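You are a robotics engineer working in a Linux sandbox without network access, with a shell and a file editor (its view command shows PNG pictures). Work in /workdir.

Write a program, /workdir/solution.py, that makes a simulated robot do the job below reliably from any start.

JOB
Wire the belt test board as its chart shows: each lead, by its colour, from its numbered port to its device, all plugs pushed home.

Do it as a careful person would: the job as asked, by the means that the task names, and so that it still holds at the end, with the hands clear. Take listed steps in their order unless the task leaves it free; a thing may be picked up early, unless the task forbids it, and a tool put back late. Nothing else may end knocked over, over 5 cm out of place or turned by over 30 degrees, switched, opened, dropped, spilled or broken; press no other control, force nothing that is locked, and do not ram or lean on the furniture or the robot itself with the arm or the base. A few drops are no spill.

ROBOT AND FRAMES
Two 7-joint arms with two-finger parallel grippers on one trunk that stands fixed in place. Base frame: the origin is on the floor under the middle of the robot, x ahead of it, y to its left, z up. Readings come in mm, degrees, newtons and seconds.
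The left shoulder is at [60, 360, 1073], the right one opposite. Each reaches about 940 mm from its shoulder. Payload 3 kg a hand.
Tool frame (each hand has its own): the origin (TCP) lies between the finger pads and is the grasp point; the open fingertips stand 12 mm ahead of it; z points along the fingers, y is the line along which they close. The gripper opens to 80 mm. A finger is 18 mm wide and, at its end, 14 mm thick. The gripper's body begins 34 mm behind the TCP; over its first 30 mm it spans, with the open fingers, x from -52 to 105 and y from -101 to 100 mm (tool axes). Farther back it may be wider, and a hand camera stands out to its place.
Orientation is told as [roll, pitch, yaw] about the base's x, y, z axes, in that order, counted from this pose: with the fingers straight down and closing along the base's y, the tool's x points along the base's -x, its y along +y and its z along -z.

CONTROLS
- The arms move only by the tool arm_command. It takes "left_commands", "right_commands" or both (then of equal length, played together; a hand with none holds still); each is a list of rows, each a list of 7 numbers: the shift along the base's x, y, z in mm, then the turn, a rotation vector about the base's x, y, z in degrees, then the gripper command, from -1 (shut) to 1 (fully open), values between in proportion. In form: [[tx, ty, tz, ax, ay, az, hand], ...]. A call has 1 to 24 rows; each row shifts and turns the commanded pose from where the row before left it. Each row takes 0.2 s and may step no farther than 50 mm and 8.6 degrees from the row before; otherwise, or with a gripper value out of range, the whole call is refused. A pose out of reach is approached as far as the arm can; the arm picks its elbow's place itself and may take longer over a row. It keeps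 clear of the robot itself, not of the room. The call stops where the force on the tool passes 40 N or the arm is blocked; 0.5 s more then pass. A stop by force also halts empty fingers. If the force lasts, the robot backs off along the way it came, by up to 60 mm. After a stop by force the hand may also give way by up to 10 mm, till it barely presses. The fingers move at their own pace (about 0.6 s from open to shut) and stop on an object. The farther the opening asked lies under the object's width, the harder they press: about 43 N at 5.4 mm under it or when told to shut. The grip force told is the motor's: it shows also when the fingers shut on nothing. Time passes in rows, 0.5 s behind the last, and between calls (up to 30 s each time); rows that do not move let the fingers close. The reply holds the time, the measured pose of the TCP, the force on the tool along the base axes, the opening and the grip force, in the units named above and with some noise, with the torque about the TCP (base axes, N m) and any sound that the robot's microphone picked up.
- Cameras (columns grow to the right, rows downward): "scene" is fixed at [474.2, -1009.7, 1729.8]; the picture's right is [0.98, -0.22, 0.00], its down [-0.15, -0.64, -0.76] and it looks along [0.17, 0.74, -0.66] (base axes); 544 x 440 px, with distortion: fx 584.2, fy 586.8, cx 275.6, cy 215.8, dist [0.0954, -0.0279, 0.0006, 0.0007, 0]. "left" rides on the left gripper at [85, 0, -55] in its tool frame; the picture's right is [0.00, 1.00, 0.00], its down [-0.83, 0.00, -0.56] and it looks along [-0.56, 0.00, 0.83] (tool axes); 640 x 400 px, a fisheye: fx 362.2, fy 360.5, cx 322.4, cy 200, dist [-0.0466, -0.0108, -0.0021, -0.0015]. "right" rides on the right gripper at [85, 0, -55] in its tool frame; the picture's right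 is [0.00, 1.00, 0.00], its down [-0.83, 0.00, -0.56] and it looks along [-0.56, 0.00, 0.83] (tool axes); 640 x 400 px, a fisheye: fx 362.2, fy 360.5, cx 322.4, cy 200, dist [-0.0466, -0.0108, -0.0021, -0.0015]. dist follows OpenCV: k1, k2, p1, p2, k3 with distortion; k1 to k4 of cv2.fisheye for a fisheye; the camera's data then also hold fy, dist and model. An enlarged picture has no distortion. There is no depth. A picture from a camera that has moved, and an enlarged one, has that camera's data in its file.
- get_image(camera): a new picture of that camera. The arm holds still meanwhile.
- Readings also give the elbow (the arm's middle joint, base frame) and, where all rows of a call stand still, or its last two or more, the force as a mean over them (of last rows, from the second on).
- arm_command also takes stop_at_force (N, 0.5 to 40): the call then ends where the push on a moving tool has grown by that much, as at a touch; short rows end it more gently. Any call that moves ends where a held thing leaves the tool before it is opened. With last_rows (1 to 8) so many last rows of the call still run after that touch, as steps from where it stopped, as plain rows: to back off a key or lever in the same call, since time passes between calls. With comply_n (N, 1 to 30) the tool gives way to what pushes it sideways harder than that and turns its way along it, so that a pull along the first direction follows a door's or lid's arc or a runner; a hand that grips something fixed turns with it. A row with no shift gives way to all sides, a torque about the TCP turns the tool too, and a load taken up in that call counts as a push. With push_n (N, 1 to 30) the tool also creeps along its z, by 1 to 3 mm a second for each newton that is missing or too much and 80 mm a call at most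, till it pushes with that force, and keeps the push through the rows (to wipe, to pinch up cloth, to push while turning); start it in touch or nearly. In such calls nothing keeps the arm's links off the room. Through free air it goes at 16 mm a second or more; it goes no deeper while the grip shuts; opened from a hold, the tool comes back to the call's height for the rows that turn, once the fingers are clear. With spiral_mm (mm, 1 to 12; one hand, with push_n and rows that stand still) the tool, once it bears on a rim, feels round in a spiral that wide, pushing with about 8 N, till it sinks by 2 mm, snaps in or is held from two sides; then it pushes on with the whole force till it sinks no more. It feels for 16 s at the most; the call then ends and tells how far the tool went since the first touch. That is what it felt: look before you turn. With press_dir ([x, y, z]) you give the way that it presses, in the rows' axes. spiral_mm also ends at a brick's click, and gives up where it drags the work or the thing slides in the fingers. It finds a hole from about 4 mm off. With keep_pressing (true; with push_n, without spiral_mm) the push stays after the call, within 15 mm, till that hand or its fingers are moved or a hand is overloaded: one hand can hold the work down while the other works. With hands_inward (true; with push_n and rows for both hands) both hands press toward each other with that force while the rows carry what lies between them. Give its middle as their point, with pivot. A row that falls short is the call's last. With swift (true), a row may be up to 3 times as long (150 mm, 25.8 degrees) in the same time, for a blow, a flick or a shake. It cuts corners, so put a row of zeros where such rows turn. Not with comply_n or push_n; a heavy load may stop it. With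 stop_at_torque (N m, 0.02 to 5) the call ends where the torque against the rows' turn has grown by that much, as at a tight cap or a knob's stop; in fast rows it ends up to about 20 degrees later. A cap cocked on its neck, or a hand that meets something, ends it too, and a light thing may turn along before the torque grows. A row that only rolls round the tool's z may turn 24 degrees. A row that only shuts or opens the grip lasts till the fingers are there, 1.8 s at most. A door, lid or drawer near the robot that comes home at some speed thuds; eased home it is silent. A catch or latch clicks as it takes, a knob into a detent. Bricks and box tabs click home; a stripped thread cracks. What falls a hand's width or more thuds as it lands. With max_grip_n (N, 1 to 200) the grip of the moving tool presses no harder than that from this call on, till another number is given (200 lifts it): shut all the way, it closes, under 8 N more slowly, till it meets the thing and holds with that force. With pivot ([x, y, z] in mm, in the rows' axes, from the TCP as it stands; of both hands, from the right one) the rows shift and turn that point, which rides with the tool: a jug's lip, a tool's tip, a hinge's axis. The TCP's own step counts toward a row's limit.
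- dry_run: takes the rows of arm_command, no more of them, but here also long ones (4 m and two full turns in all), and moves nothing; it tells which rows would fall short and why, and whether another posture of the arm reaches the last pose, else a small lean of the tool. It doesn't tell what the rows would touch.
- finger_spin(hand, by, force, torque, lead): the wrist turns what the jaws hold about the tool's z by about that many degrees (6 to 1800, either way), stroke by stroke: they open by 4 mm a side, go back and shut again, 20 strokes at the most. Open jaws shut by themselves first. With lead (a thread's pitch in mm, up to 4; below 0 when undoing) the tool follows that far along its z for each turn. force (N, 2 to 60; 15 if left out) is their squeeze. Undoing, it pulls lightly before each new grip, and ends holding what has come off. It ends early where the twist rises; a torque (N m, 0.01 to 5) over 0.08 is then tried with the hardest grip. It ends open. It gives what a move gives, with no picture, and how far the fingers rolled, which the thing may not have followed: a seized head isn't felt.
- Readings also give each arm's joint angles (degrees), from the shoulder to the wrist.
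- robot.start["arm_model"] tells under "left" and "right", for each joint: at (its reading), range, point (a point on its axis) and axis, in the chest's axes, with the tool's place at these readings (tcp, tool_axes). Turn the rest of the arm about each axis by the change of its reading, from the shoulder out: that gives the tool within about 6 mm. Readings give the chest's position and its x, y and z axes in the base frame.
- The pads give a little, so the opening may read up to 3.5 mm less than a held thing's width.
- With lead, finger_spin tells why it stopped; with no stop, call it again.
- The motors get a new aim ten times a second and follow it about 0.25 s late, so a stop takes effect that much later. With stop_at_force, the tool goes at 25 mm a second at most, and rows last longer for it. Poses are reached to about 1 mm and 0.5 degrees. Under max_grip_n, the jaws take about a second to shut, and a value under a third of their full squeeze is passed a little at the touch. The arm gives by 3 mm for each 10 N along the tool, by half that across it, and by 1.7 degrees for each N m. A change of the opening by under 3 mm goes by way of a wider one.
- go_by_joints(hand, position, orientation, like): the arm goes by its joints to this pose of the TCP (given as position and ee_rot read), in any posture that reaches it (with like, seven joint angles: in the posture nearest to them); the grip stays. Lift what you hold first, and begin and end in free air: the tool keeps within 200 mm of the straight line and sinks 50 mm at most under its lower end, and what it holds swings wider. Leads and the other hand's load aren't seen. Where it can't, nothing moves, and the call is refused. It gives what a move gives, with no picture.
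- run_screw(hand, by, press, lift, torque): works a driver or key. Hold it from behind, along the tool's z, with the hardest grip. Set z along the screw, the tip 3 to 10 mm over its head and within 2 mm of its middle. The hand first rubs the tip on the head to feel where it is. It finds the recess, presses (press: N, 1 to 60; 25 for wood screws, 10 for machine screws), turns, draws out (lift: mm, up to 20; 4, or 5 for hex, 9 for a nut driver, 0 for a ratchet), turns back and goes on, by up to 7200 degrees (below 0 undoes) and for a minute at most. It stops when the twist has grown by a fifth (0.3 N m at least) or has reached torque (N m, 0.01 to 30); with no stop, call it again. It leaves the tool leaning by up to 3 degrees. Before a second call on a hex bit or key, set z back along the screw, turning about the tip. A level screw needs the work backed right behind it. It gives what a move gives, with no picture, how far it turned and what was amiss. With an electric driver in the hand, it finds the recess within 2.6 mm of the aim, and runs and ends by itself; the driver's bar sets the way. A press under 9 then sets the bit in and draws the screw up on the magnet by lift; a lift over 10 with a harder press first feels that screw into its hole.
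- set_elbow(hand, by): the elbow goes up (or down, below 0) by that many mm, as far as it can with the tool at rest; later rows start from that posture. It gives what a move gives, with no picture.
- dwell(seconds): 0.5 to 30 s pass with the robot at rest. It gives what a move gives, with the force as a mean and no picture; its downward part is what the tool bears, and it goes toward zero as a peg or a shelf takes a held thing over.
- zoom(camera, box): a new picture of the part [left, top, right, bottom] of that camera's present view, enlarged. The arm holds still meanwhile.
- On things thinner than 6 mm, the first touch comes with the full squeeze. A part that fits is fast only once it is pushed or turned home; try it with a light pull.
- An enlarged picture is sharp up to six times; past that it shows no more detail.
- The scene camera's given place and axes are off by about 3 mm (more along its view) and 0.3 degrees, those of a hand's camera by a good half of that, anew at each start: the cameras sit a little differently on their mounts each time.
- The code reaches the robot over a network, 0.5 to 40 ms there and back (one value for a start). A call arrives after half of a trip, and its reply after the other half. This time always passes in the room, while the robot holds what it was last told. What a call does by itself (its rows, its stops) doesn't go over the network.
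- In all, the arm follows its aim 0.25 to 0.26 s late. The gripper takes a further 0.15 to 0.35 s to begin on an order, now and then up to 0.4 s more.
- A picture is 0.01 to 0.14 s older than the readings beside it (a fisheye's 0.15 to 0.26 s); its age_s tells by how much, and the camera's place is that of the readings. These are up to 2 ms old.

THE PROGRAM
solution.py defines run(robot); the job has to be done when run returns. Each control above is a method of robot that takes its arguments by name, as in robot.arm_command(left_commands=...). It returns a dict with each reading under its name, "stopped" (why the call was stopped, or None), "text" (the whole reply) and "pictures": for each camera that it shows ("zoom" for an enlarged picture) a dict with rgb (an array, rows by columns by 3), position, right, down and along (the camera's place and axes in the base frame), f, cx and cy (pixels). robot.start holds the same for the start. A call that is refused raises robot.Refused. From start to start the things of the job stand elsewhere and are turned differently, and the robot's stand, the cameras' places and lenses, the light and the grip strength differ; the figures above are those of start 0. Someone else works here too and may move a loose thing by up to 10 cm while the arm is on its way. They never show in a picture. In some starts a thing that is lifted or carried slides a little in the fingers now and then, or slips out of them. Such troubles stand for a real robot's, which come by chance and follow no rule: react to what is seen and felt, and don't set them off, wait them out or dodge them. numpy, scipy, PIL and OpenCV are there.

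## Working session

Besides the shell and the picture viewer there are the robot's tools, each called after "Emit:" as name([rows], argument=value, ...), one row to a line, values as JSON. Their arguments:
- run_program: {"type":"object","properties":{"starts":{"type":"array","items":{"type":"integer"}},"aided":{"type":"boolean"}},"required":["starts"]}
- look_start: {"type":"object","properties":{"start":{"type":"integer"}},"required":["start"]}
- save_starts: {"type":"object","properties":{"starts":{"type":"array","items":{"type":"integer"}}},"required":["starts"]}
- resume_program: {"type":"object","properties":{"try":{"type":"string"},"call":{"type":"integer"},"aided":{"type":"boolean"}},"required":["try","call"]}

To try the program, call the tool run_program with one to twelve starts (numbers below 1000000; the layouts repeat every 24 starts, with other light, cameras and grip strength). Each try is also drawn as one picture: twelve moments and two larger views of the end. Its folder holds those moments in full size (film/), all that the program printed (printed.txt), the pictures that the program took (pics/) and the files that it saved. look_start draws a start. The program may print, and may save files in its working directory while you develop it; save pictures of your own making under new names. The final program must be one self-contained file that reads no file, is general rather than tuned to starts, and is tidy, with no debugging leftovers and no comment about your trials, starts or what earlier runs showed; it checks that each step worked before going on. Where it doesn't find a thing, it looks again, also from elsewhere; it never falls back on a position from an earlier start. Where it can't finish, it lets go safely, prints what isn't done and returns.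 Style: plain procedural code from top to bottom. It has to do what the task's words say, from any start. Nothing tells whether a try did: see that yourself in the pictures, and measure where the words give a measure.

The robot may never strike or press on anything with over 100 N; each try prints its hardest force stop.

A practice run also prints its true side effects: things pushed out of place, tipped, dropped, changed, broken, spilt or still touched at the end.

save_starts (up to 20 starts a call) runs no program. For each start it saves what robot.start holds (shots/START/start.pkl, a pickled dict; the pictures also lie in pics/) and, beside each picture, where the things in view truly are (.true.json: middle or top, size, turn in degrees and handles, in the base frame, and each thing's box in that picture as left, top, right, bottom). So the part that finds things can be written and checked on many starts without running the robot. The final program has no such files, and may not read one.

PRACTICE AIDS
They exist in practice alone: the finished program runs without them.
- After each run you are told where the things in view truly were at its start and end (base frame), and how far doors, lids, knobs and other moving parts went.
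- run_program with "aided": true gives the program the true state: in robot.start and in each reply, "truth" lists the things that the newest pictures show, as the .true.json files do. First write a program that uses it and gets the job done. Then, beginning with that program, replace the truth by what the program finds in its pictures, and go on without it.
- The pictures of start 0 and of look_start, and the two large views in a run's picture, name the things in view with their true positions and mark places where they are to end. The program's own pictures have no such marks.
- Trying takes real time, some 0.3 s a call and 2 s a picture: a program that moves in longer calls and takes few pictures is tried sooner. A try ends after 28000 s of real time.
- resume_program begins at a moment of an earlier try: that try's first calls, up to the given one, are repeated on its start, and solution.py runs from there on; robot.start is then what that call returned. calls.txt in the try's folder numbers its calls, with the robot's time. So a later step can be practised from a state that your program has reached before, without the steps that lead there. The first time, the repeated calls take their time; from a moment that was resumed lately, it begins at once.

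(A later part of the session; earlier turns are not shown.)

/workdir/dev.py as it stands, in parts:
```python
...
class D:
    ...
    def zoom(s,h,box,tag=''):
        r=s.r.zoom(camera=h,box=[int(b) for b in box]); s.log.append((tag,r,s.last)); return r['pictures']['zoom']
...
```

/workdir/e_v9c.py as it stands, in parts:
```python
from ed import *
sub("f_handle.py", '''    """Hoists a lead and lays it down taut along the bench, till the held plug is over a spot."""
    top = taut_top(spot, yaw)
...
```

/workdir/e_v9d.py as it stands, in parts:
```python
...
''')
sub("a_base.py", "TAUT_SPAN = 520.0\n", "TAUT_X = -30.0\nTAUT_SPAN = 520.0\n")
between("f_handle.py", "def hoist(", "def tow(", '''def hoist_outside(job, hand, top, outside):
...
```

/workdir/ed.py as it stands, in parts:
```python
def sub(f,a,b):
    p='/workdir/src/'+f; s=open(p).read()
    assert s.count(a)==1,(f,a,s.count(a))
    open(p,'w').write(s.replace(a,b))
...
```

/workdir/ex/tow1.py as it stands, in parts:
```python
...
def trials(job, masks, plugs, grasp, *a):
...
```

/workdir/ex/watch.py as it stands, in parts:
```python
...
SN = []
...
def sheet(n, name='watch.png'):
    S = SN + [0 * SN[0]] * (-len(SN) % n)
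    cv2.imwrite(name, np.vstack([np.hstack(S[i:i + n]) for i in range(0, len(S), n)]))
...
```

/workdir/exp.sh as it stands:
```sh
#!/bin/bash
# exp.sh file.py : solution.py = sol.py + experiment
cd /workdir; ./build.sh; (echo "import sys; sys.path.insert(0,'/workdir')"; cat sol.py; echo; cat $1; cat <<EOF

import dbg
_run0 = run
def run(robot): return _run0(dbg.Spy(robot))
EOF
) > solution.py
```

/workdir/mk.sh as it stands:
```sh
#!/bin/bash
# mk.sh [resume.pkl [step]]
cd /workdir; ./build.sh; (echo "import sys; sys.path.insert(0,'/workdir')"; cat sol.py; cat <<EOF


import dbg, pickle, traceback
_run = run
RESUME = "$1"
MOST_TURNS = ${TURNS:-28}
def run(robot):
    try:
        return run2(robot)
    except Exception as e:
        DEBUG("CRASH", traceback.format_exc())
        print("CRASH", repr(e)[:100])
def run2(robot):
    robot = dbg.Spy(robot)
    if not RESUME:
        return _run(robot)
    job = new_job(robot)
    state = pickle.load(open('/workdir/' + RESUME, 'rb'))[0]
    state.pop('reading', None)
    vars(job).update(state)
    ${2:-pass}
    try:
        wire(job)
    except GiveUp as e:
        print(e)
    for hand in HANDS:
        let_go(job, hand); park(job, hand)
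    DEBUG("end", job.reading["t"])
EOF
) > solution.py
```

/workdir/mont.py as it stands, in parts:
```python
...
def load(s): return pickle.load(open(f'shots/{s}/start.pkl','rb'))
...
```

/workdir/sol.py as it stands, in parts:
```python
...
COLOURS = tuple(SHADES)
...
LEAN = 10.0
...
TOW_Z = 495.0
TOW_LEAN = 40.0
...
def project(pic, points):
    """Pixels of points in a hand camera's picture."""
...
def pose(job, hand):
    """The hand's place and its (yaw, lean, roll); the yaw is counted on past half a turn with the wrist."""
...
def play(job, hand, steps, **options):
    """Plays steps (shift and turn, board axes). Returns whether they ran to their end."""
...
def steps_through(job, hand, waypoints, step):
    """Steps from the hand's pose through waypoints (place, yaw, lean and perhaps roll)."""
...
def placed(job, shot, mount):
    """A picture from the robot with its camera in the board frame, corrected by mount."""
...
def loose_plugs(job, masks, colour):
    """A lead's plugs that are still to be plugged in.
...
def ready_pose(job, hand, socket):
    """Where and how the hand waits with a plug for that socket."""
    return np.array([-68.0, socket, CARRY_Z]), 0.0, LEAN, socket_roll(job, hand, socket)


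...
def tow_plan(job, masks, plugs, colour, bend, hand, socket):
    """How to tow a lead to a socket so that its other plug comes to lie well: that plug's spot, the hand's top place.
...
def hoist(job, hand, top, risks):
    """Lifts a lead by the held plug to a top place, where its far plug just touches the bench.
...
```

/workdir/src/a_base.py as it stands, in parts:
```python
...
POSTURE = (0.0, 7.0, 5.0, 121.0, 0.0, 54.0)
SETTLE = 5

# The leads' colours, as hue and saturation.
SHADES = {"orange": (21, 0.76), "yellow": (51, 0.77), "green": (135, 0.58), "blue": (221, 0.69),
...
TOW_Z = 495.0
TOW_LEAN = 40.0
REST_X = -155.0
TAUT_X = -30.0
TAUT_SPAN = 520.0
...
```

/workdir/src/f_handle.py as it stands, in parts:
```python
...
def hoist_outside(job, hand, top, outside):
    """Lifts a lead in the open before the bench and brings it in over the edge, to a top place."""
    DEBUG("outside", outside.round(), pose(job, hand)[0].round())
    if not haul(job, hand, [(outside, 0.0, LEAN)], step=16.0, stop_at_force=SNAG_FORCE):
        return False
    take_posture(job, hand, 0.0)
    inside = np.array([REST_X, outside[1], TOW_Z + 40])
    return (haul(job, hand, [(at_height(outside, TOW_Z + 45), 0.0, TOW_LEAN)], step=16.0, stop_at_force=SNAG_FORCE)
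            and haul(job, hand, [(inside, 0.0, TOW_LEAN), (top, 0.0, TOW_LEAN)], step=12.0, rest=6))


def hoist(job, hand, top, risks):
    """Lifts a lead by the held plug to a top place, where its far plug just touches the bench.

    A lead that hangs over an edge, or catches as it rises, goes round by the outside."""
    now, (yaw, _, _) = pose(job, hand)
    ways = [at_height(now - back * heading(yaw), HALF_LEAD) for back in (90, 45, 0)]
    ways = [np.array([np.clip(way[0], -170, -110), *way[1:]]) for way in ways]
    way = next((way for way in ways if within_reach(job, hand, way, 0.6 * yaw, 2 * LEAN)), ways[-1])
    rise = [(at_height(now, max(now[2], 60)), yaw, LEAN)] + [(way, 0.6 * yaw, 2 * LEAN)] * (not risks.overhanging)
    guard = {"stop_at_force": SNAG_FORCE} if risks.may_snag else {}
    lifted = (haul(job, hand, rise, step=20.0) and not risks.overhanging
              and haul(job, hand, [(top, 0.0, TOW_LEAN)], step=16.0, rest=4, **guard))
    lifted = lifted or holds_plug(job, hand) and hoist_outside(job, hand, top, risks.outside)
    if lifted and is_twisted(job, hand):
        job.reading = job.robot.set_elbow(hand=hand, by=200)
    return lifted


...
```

```bash
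cd /workdir && cat ex/common.py > ex/watch.py; cat >> ex/watch.py <<'EOF'
def snap(job, tag, y):
    pic = placed(job, job.robot.get_image(camera='scene')['pictures']['scene'], np.zeros(6)) if not SN else snap.pic
    snap.pic = pic
    c = project(pic, np.array([-150.0, y, 30.0]))
    z = job.robot.zoom(camera='scene', box=[int(c[0]-45), int(c[1]-45), int(c[0]+45), int(c[1]+45)])['pictures']['zoom']['rgb']
    im = cv2.resize(z[..., ::-1], (300, 300), interpolation=cv2.INTER_AREA); cv2.putText(im, tag, (3, 14), 0, .45, (0, 0, 255), 1); SN.append(im)
def run(robot):
    job, masks = dbg.load('/workdir/runs/039_start121/closer03.pkl')
    job.robot = robot; job.reading = robot.start; job.grip['right'] = -1.0
    plugs = [p for c in COLOURS for p in loose_plugs(job, masks, c)]
    hand, socket = 'right', -255.0
    plan = tow_plan(job, masks, plugs, 'purple', 1, hand, socket)
    hoist(job, hand, plan.top, plan.risks)
    for k in range(12):
        snap(job, str(k), 110); time.sleep(0.15)
    sheet(6)
EOF
./exp.sh ex/watch.py
```

```text
(no output)
```

Emit:
resume_program(try="039_start121", call=88)

```text
start 121: the program ran to its end; ended at 163 s after 15 calls; force stops 0; side effects: wi purple lead a is still touched; picture: runs/047_start121/film.png
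truly, at the start (base frame, mm): yellow lead middle [626.0, 355.0, 743.0]; yellow plug middle [687.0, 225.0, 747.0], turned 35.0 degrees; yellow plug middle [726.0, 252.0, 747.0], turned -146.0 degrees; green lead middle [571.0, -326.0, 743.0]; green plug middle [559.0, -183.0, 747.0], turned 19.0 degrees; green plug middle [607.0, -187.0, 747.0], turned -4.0 degrees; orange lead middle [704.0, 236.0, 745.0]; orange plug middle [678.0, 97.0, 747.0], turned 0.0 degrees; orange plug middle [726.0, 96.0, 747.0], turned 180.0 degrees; blue lead middle [746.0, -360.0, 743.0]; blue plug middle [679.0, -243.0, 747.0], turned -146.0 degrees; blue plug middle [719.0, -217.0, 747.0], turned -149.0 degrees; purple lead middle [656.0, 87.0, 743.0]; purple plug middle [641.0, -44.0, 747.0], turned -14.0 degrees; purple plug middle [687.0, -56.0, 747.0], turned 165.0 degrees
truly, at the end (base frame, mm): yellow lead middle [626.0, 355.0, 743.0]; yellow plug middle [687.0, 225.0, 747.0], turned 35.0 degrees; yellow plug middle [726.0, 252.0, 747.0], turned -146.0 degrees; green plug middle [589.0, -431.0, 748.0], turned -1.0 degrees; green plug middle [659.0, -428.0, 748.0], turned -177.0 degrees; orange lead middle [704.0, 236.0, 745.0]; orange plug middle [678.0, 97.0, 747.0], turned 0.0 degrees; orange plug middle [726.0, 96.0, 747.0], turned 180.0 degrees; blue lead middle [743.0, -640.0, 743.0]; blue plug middle [779.0, -497.0, 748.0], turned -166.0 degrees; purple lead middle [628.0, 115.0, 1010.0]; purple plug middle [697.0, 133.0, 1230.0], turned 160.0 degrees; purple plug middle [614.0, 135.0, 765.0], turned -172.0 degrees
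```

View /workdir/runs/047_start121/watch.png

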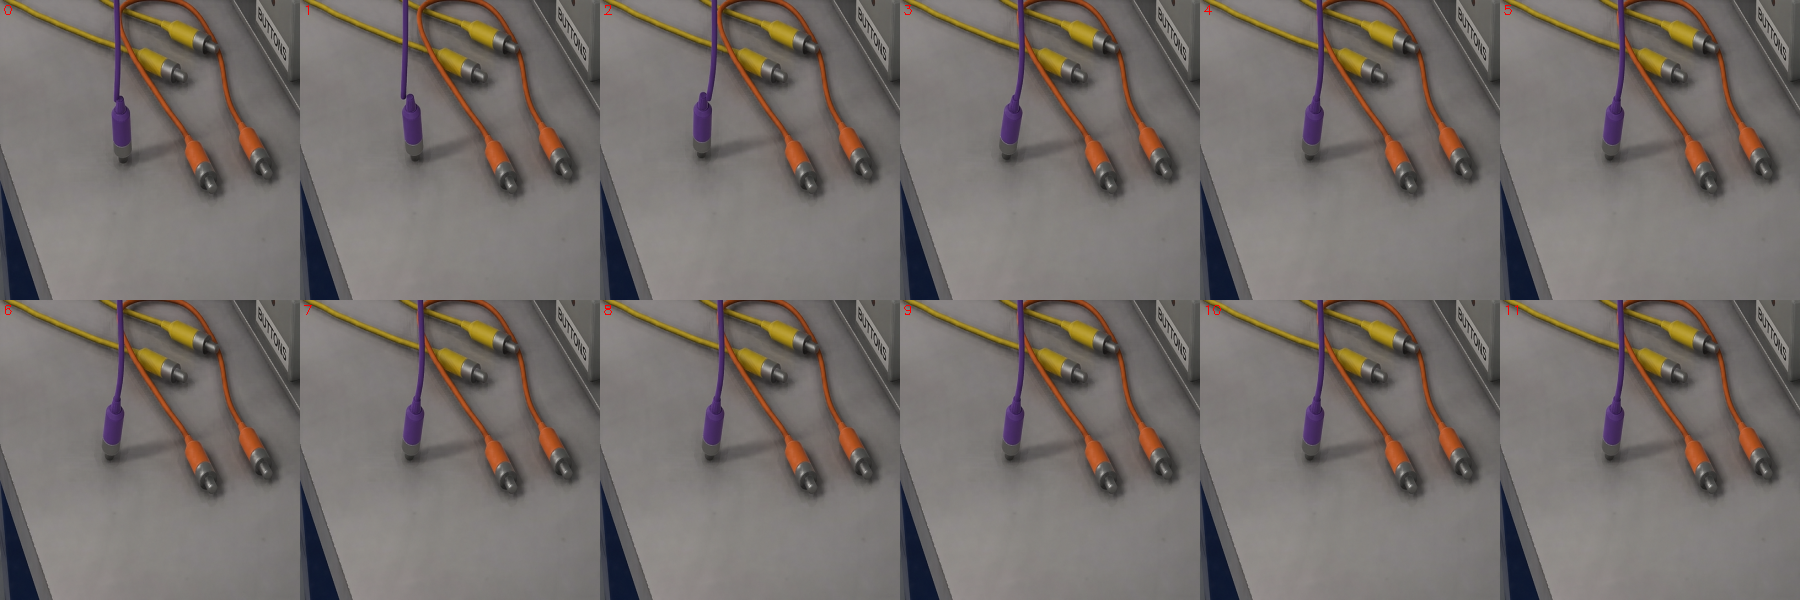

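```bash
cd /workdir && ls runs/045_start121/pics runs/045_start121/film | tr '\n' ' '; python3 - <<'EOF'
import cv2,glob,numpy as np
fs=sorted(glob.glob('/workdir/runs/045_start121/pics/*zoom*.png'))
ims=[cv2.imread(f) for f in fs[1:4]]
print([i.shape for i in ims])
ims=[cv2.resize(i[:i.shape[0]*6//10,:i.shape[1]//2],(500,600)) for i in ims]
cv2.imwrite('/workdir/v/z045.png',np.hstack(ims))
EOF
```

```text
runs/045_start121/film: 00_150s.png 01_150s.png 02_161s.png 03_161s.png 04_161s.png 05_161s.png 06_170s.png 07_170s.png 08_170s.png 09_170s.png 10_170s.png 11_170s.png  runs/045_start121/pics: 113_zoom.json 113_zoom.png 115_zoom.json 115_zoom.png 117_zoom.json 117_zoom.png 119_zoom.json 119_zoom.png 121_zoom.json 121_zoom.png 124_zoom.json 124_zoom.png [(442, 544, 3), (442, 544, 3), (442, 544, 3)]
```

View /workdir/v/z045.png

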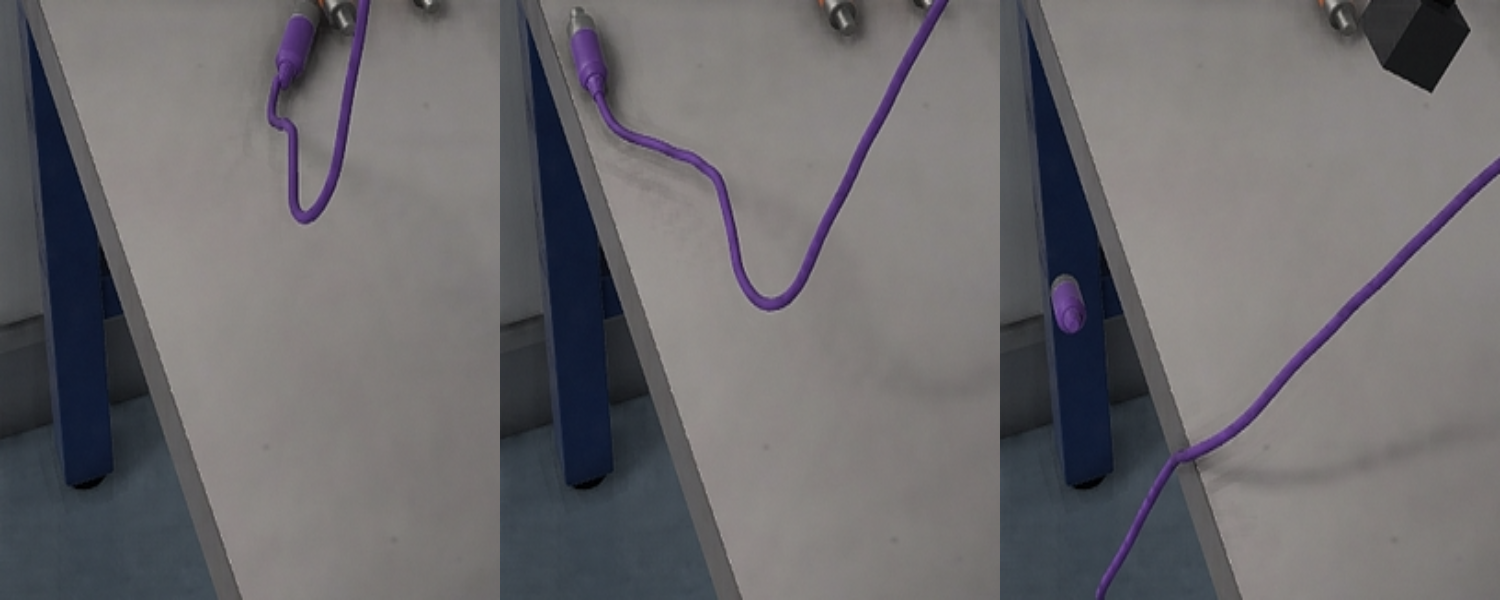

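```bash
cd /workdir && cat ex/common.py > ex/watch.py; cat >> ex/watch.py <<'EOF'
def snap(job, tag, y, r=45, z=30.0):
    pic = placed(job, job.robot.get_image(camera='scene')['pictures']['scene'], np.zeros(6)) if not SN else snap.pic
    snap.pic = pic
    c = project(pic, np.array([-150.0, y, z]))
    z = job.robot.zoom(camera='scene', box=[int(c[0]-r), int(c[1]-r), int(c[0]+r), int(c[1]+r)])['pictures']['zoom']['rgb']
    im = cv2.resize(z[..., ::-1], (300, 250), interpolation=cv2.INTER_AREA); cv2.putText(im, tag, (3, 14), 0, .45, (0, 0, 255), 1); SN.append(im)
def run(robot):
    job, masks = dbg.load('/workdir/runs/039_start121/closer03.pkl')
    job.robot = robot; job.reading = robot.start; job.grip['right'] = -1.0
    plugs = [p for c in COLOURS for p in loose_plugs(job, masks, c)]
    hand, socket = 'right', -255.0
    plan = tow_plan(job, masks, plugs, 'purple', 1, hand, socket)
    hoist(job, hand, plan.top, plan.risks)
    for k in range(9):
        snap(job, str(k), 110); time.sleep(0.3)
    x, span = plan.top[0] + 15, plan.top[1] - socket
    fall = [(np.array([x, socket + 0.89 * span, TOW_Z - 40]), 0.0, TOW_LEAN),
            (np.array([x, socket + 0.23 * span, TOW_Z - 12 - 0.6 * abs(span)]), 0.0, (TOW_LEAN + LEAN) / 2),
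            ready_pose(job, hand, socket)]
    steps = steps_through(job, hand, fall, 20.0)
    for part in np.split(np.array(steps), [16, 20]):
        play(job, hand, part)
        snap(job, str(pose(job, hand)[0].round()), socket + 250, 90)
    sheet(6)
EOF
./exp.sh ex/watch.py
```

```text
(no output)
```

Emit:
resume_program(try="039_start121", call=88)

```text
start 121: the program ran to its end; ended at 172 s after 18 calls; force stops 0; side effects: wi purple lead a is still touched; picture: runs/048_start121/film.png
truly, at the start (base frame, mm): yellow lead middle [626.0, 355.0, 743.0]; yellow plug middle [687.0, 225.0, 747.0], turned 35.0 degrees; yellow plug middle [726.0, 252.0, 747.0], turned -146.0 degrees; green lead middle [571.0, -326.0, 743.0]; green plug middle [559.0, -183.0, 747.0], turned 19.0 degrees; green plug middle [607.0, -187.0, 747.0], turned -4.0 degrees; orange lead middle [704.0, 236.0, 745.0]; orange plug middle [678.0, 97.0, 747.0], turned 0.0 degrees; orange plug middle [726.0, 96.0, 747.0], turned 180.0 degrees; blue lead middle [746.0, -360.0, 743.0]; blue plug middle [679.0, -243.0, 747.0], turned -146.0 degrees; blue plug middle [719.0, -217.0, 747.0], turned -149.0 degrees; purple lead middle [656.0, 87.0, 743.0]; purple plug middle [641.0, -44.0, 747.0], turned -14.0 degrees; purple plug middle [687.0, -56.0, 747.0], turned 165.0 degrees
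truly, at the end (base frame, mm): yellow lead middle [626.0, 355.0, 743.0]; yellow plug middle [687.0, 225.0, 747.0], turned 35.0 degrees; yellow plug middle [726.0, 252.0, 747.0], turned -146.0 degrees; green lead middle [632.0, -570.0, 743.0]; green plug middle [589.0, -431.0, 748.0], turned -1.0 degrees; green plug middle [659.0, -428.0, 748.0], turned -177.0 degrees; orange lead middle [704.0, 236.0, 745.0]; orange plug middle [678.0, 97.0, 747.0], turned 0.0 degrees; orange plug middle [726.0, 96.0, 747.0], turned 180.0 degrees; blue lead middle [743.0, -640.0, 743.0]; blue plug middle [685.0, -508.0, 748.0], turned -168.0 degrees; blue plug middle [779.0, -497.0, 748.0], turned -166.0 degrees; purple lead middle [590.0, -134.0, 764.0]; purple plug middle [721.0, -254.0, 822.0], turned 89.0 degrees; purple plug middle [632.0, 78.0, 748.0], turned 146.0 degrees; wiring chart middle [1071.0, 24.0, 873.0], turned -98.0 degrees
```

View /workdir/runs/048_start121/watch.png

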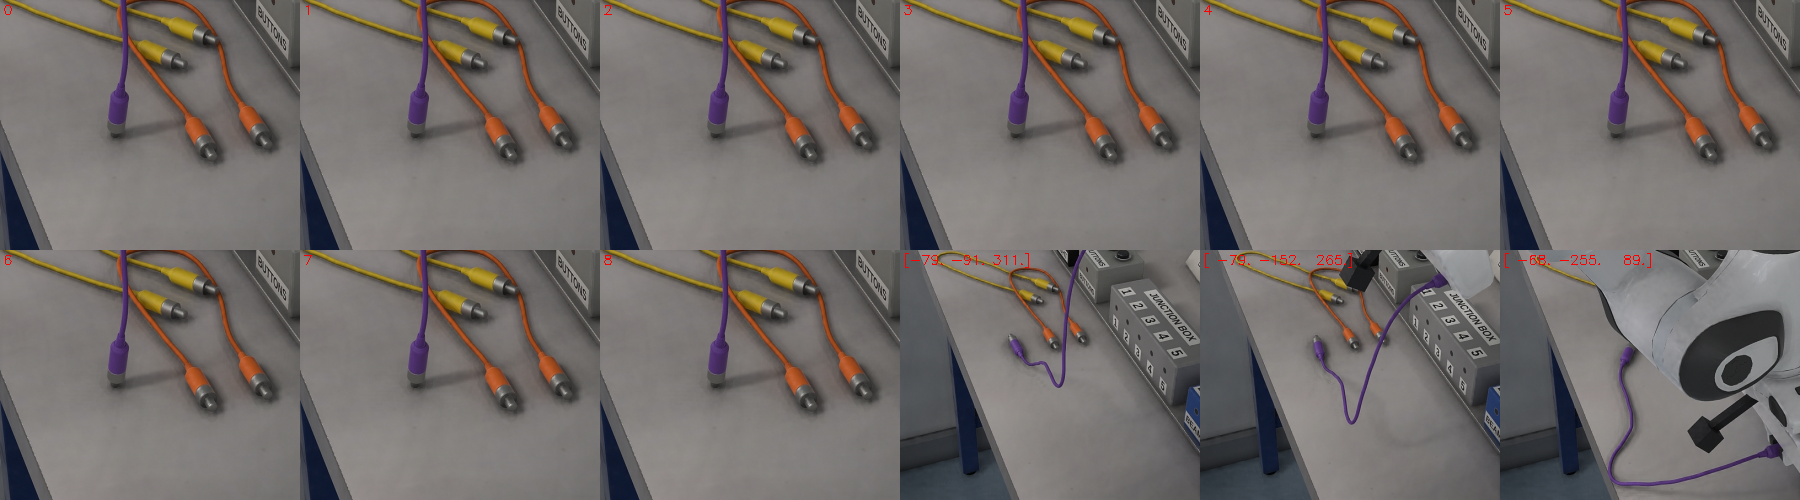

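```bash
cd /workdir && python3 - <<'EOF'
import json,glob,numpy as np
for f in sorted(glob.glob('runs/046_*/trials.txt')):
    rs=[json.loads(l) for l in open(f)][1:]
    rs=[r for r in rs if r['lead']]
    print(f.split('/')[1],' '.join('%d'%-r['lead'][0][0] for r in rs))
    X=np.array([[1,r['xm']==-30,r['lm']==45,r['psi']==35,(r['k']-.6)/.15,r['step']==12,r['xr']==-48] for r in rs],float)
    for name,y in (('leadx',[r['lead'][0][0] for r in rs]),('farx',[r['far'][0] for r in rs]),('fary',[r['side']*r['far'][1] for r in rs])):
        c=np.linalg.lstsq(X,np.array(y,float),rcond=None)[0]; print('    ',name,'[1 xm lm psi k slow xr]',c.round(),'res',np.std(X@c-y).round())
EOF
```

```text
046_start1 179 179 185 153 137 186 177 151 134 131 166 160 154 120 143 122 148 124 108 114 113 148 131 114 78
     leadx [1 xm lm psi k slow xr] [-166.   23.   -6.   -4.   -5.   12.   22.] res 21.0
     farx [1 xm lm psi k slow xr] [-146.    3.   -8.    6.   -0.    2.    4.] res 12.0
     fary [1 xm lm psi k slow xr] [79.  5. 20.  4.  8.  5. -6.] res 26.0
046_start10 172 134 135 167 164 150 161 152 148 134 136 123 119 95 111 100 100 109 62 79 86 86 111 69 75
     leadx [1 xm lm psi k slow xr] [-147.    3.   22.   26.   -7.  -27.   15.] res 29.0
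     farx [1 xm lm psi k slow xr] [-98. -26.   4.  17. -10. -24.  -4.] res 22.0
     fary [1 xm lm psi k slow xr] [357.   8.  18.  19.   9. -16.   9.] res 19.0
046_start11 157 192 164 155 147 138 138 169 160 173 144 179 153 189 172 158 178 155 156 161 150 155 178 138 177
     leadx [1 xm lm psi k slow xr] [-184.   22.   15.    1.    2.    5.    8.] res 5.0
     farx [1 xm lm psi k slow xr] [-164.    4.   -6.   -2.   -7.  -17.   12.] res 18.0
     fary [1 xm lm psi k slow xr] [85. -2. 11. -2.  8. 37. -8.] res 13.0
046_start16 133 160 129 136 144 116 103 110 111 82 116 102 60 67 91 68 77 58 87 67 66 64 57 54 55
     leadx [1 xm lm psi k slow xr] [-119.   41.   -9.   11.    2.   20.    0.] res 22.0
     farx [1 xm lm psi k slow xr] [-132.   32.  -23.   15.   -2.   12.    7.] res 23.0
     fary [1 xm lm psi k slow xr] [ 88.   8. -25.  19.  12.  12.   8.] res 13.0
046_start5 179 162 168 145 190 173 144 156 176 171 164 174 155 180 173 159 164 183 150 180 169 144 176 172 183
     leadx [1 xm lm psi k slow xr] [-181.   20.    9.   -6.    1.    2.   -1.] res 5.0
     farx [1 xm lm psi k slow xr] [-152.  -10.    7.    9.    5.   -2.    8.] res 8.0
     fary [1 xm lm psi k slow xr] [409.  -1.   2.  -2.  -0.  -5. -14.] res 14.0
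046_start6 154 144 159 166 150 152 153 143 187 145 172 175 147 137 146 162 150 146 164 155 170 159 174 186 148
     leadx [1 xm lm psi k slow xr] [-173.   19.   10.    1.   -2.   -5.    4.] res 5.0
     farx [1 xm lm psi k slow xr] [-167.   -3.   -4.    3.   -4.   -5.    1.] res 13.0
     fary [1 xm lm psi k slow xr] [103.  -2.  -7.  -2.   0.   4.  -2.] res 18.0
```

```bash
cd /workdir && cat > e_v11.py <<'EOF'
from ed import *
sub("a_base.py", "SETTLE = 5\n", "SETTLE = 5\nUNTWIST = 16\n")
sub("a_base.py", "TOW_LEAN = 40.0\n", "TOW_LEAN = 40.0\nSWEEP_X = -45.0\n")
sub("f_handle.py", "(top, 0.0, TOW_LEAN)], step=12.0, rest=6))", "(top, 0.0, TOW_LEAN)], step=12.0, rest=UNTWIST))")
sub("f_handle.py", "step=16.0, rest=4, **guard))", "step=16.0, rest=UNTWIST, **guard))")
sub("f_handle.py", "to a top place, where its far plug just touches the bench.", "to a top place, where its far plug stands on its tip and comes to rest.")
sub("f_handle.py", """    x, span = plan.top[0] + 15, plan.top[1] - socket
    fall = [(np.array([x, socket + 0.89 * span, TOW_Z - 40]), 0.0, TOW_LEAN),
            (np.array([x, socket + 0.23 * span, TOW_Z - 12 - 0.6 * abs(span)]), 0.0, (TOW_LEAN + LEAN) / 2),
""", """    span = plan.top[1] - socket
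    fall = [(plan.top + [15, -0.11 * span, -40], 0.0, TOW_LEAN),
            (np.array([SWEEP_X, socket + 0.23 * span, TOW_Z - 12 - 0.6 * abs(span)]), 0.0, TOW_LEAN),
""")
EOF
PYTHONPATH=. python3 e_v11.py && diff -r src_v10 src; TURNS=70 ./mk.sh; python3 -m py_compile solution.py
```

```text
diff -r src_v10/a_base.py src/a_base.py
22a23
> UNTWIST = 16
60a62
> SWEEP_X = -45.0
diff -r src_v10/f_handle.py src/f_handle.py
128c128
<             and haul(job, hand, [(inside, 0.0, TOW_LEAN), (top, 0.0, TOW_LEAN)], step=12.0, rest=6))
---
>             and haul(job, hand, [(inside, 0.0, TOW_LEAN), (top, 0.0, TOW_LEAN)], step=12.0, rest=UNTWIST))
132c132
<     """Lifts a lead by the held plug to a top place, where its far plug just touches the bench.
---
>     """Lifts a lead by the held plug to a top place, where its far plug stands on its tip and comes to rest.
142c142
<               and haul(job, hand, [(top, 0.0, TOW_LEAN)], step=16.0, rest=4, **guard))
---
>               and haul(job, hand, [(top, 0.0, TOW_LEAN)], step=16.0, rest=UNTWIST, **guard))
153,155c153,155
<     x, span = plan.top[0] + 15, plan.top[1] - socket
<     fall = [(np.array([x, socket + 0.89 * span, TOW_Z - 40]), 0.0, TOW_LEAN),
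<             (np.array([x, socket + 0.23 * span, TOW_Z - 12 - 0.6 * abs(span)]), 0.0, (TOW_LEAN + LEAN) / 2),
---
>     span = plan.top[1] - socket
>     fall = [(plan.top + [15, -0.11 * span, -40], 0.0, TOW_LEAN),
>             (np.array([SWEEP_X, socket + 0.23 * span, TOW_Z - 12 - 0.6 * abs(span)]), 0.0, TOW_LEAN),
```

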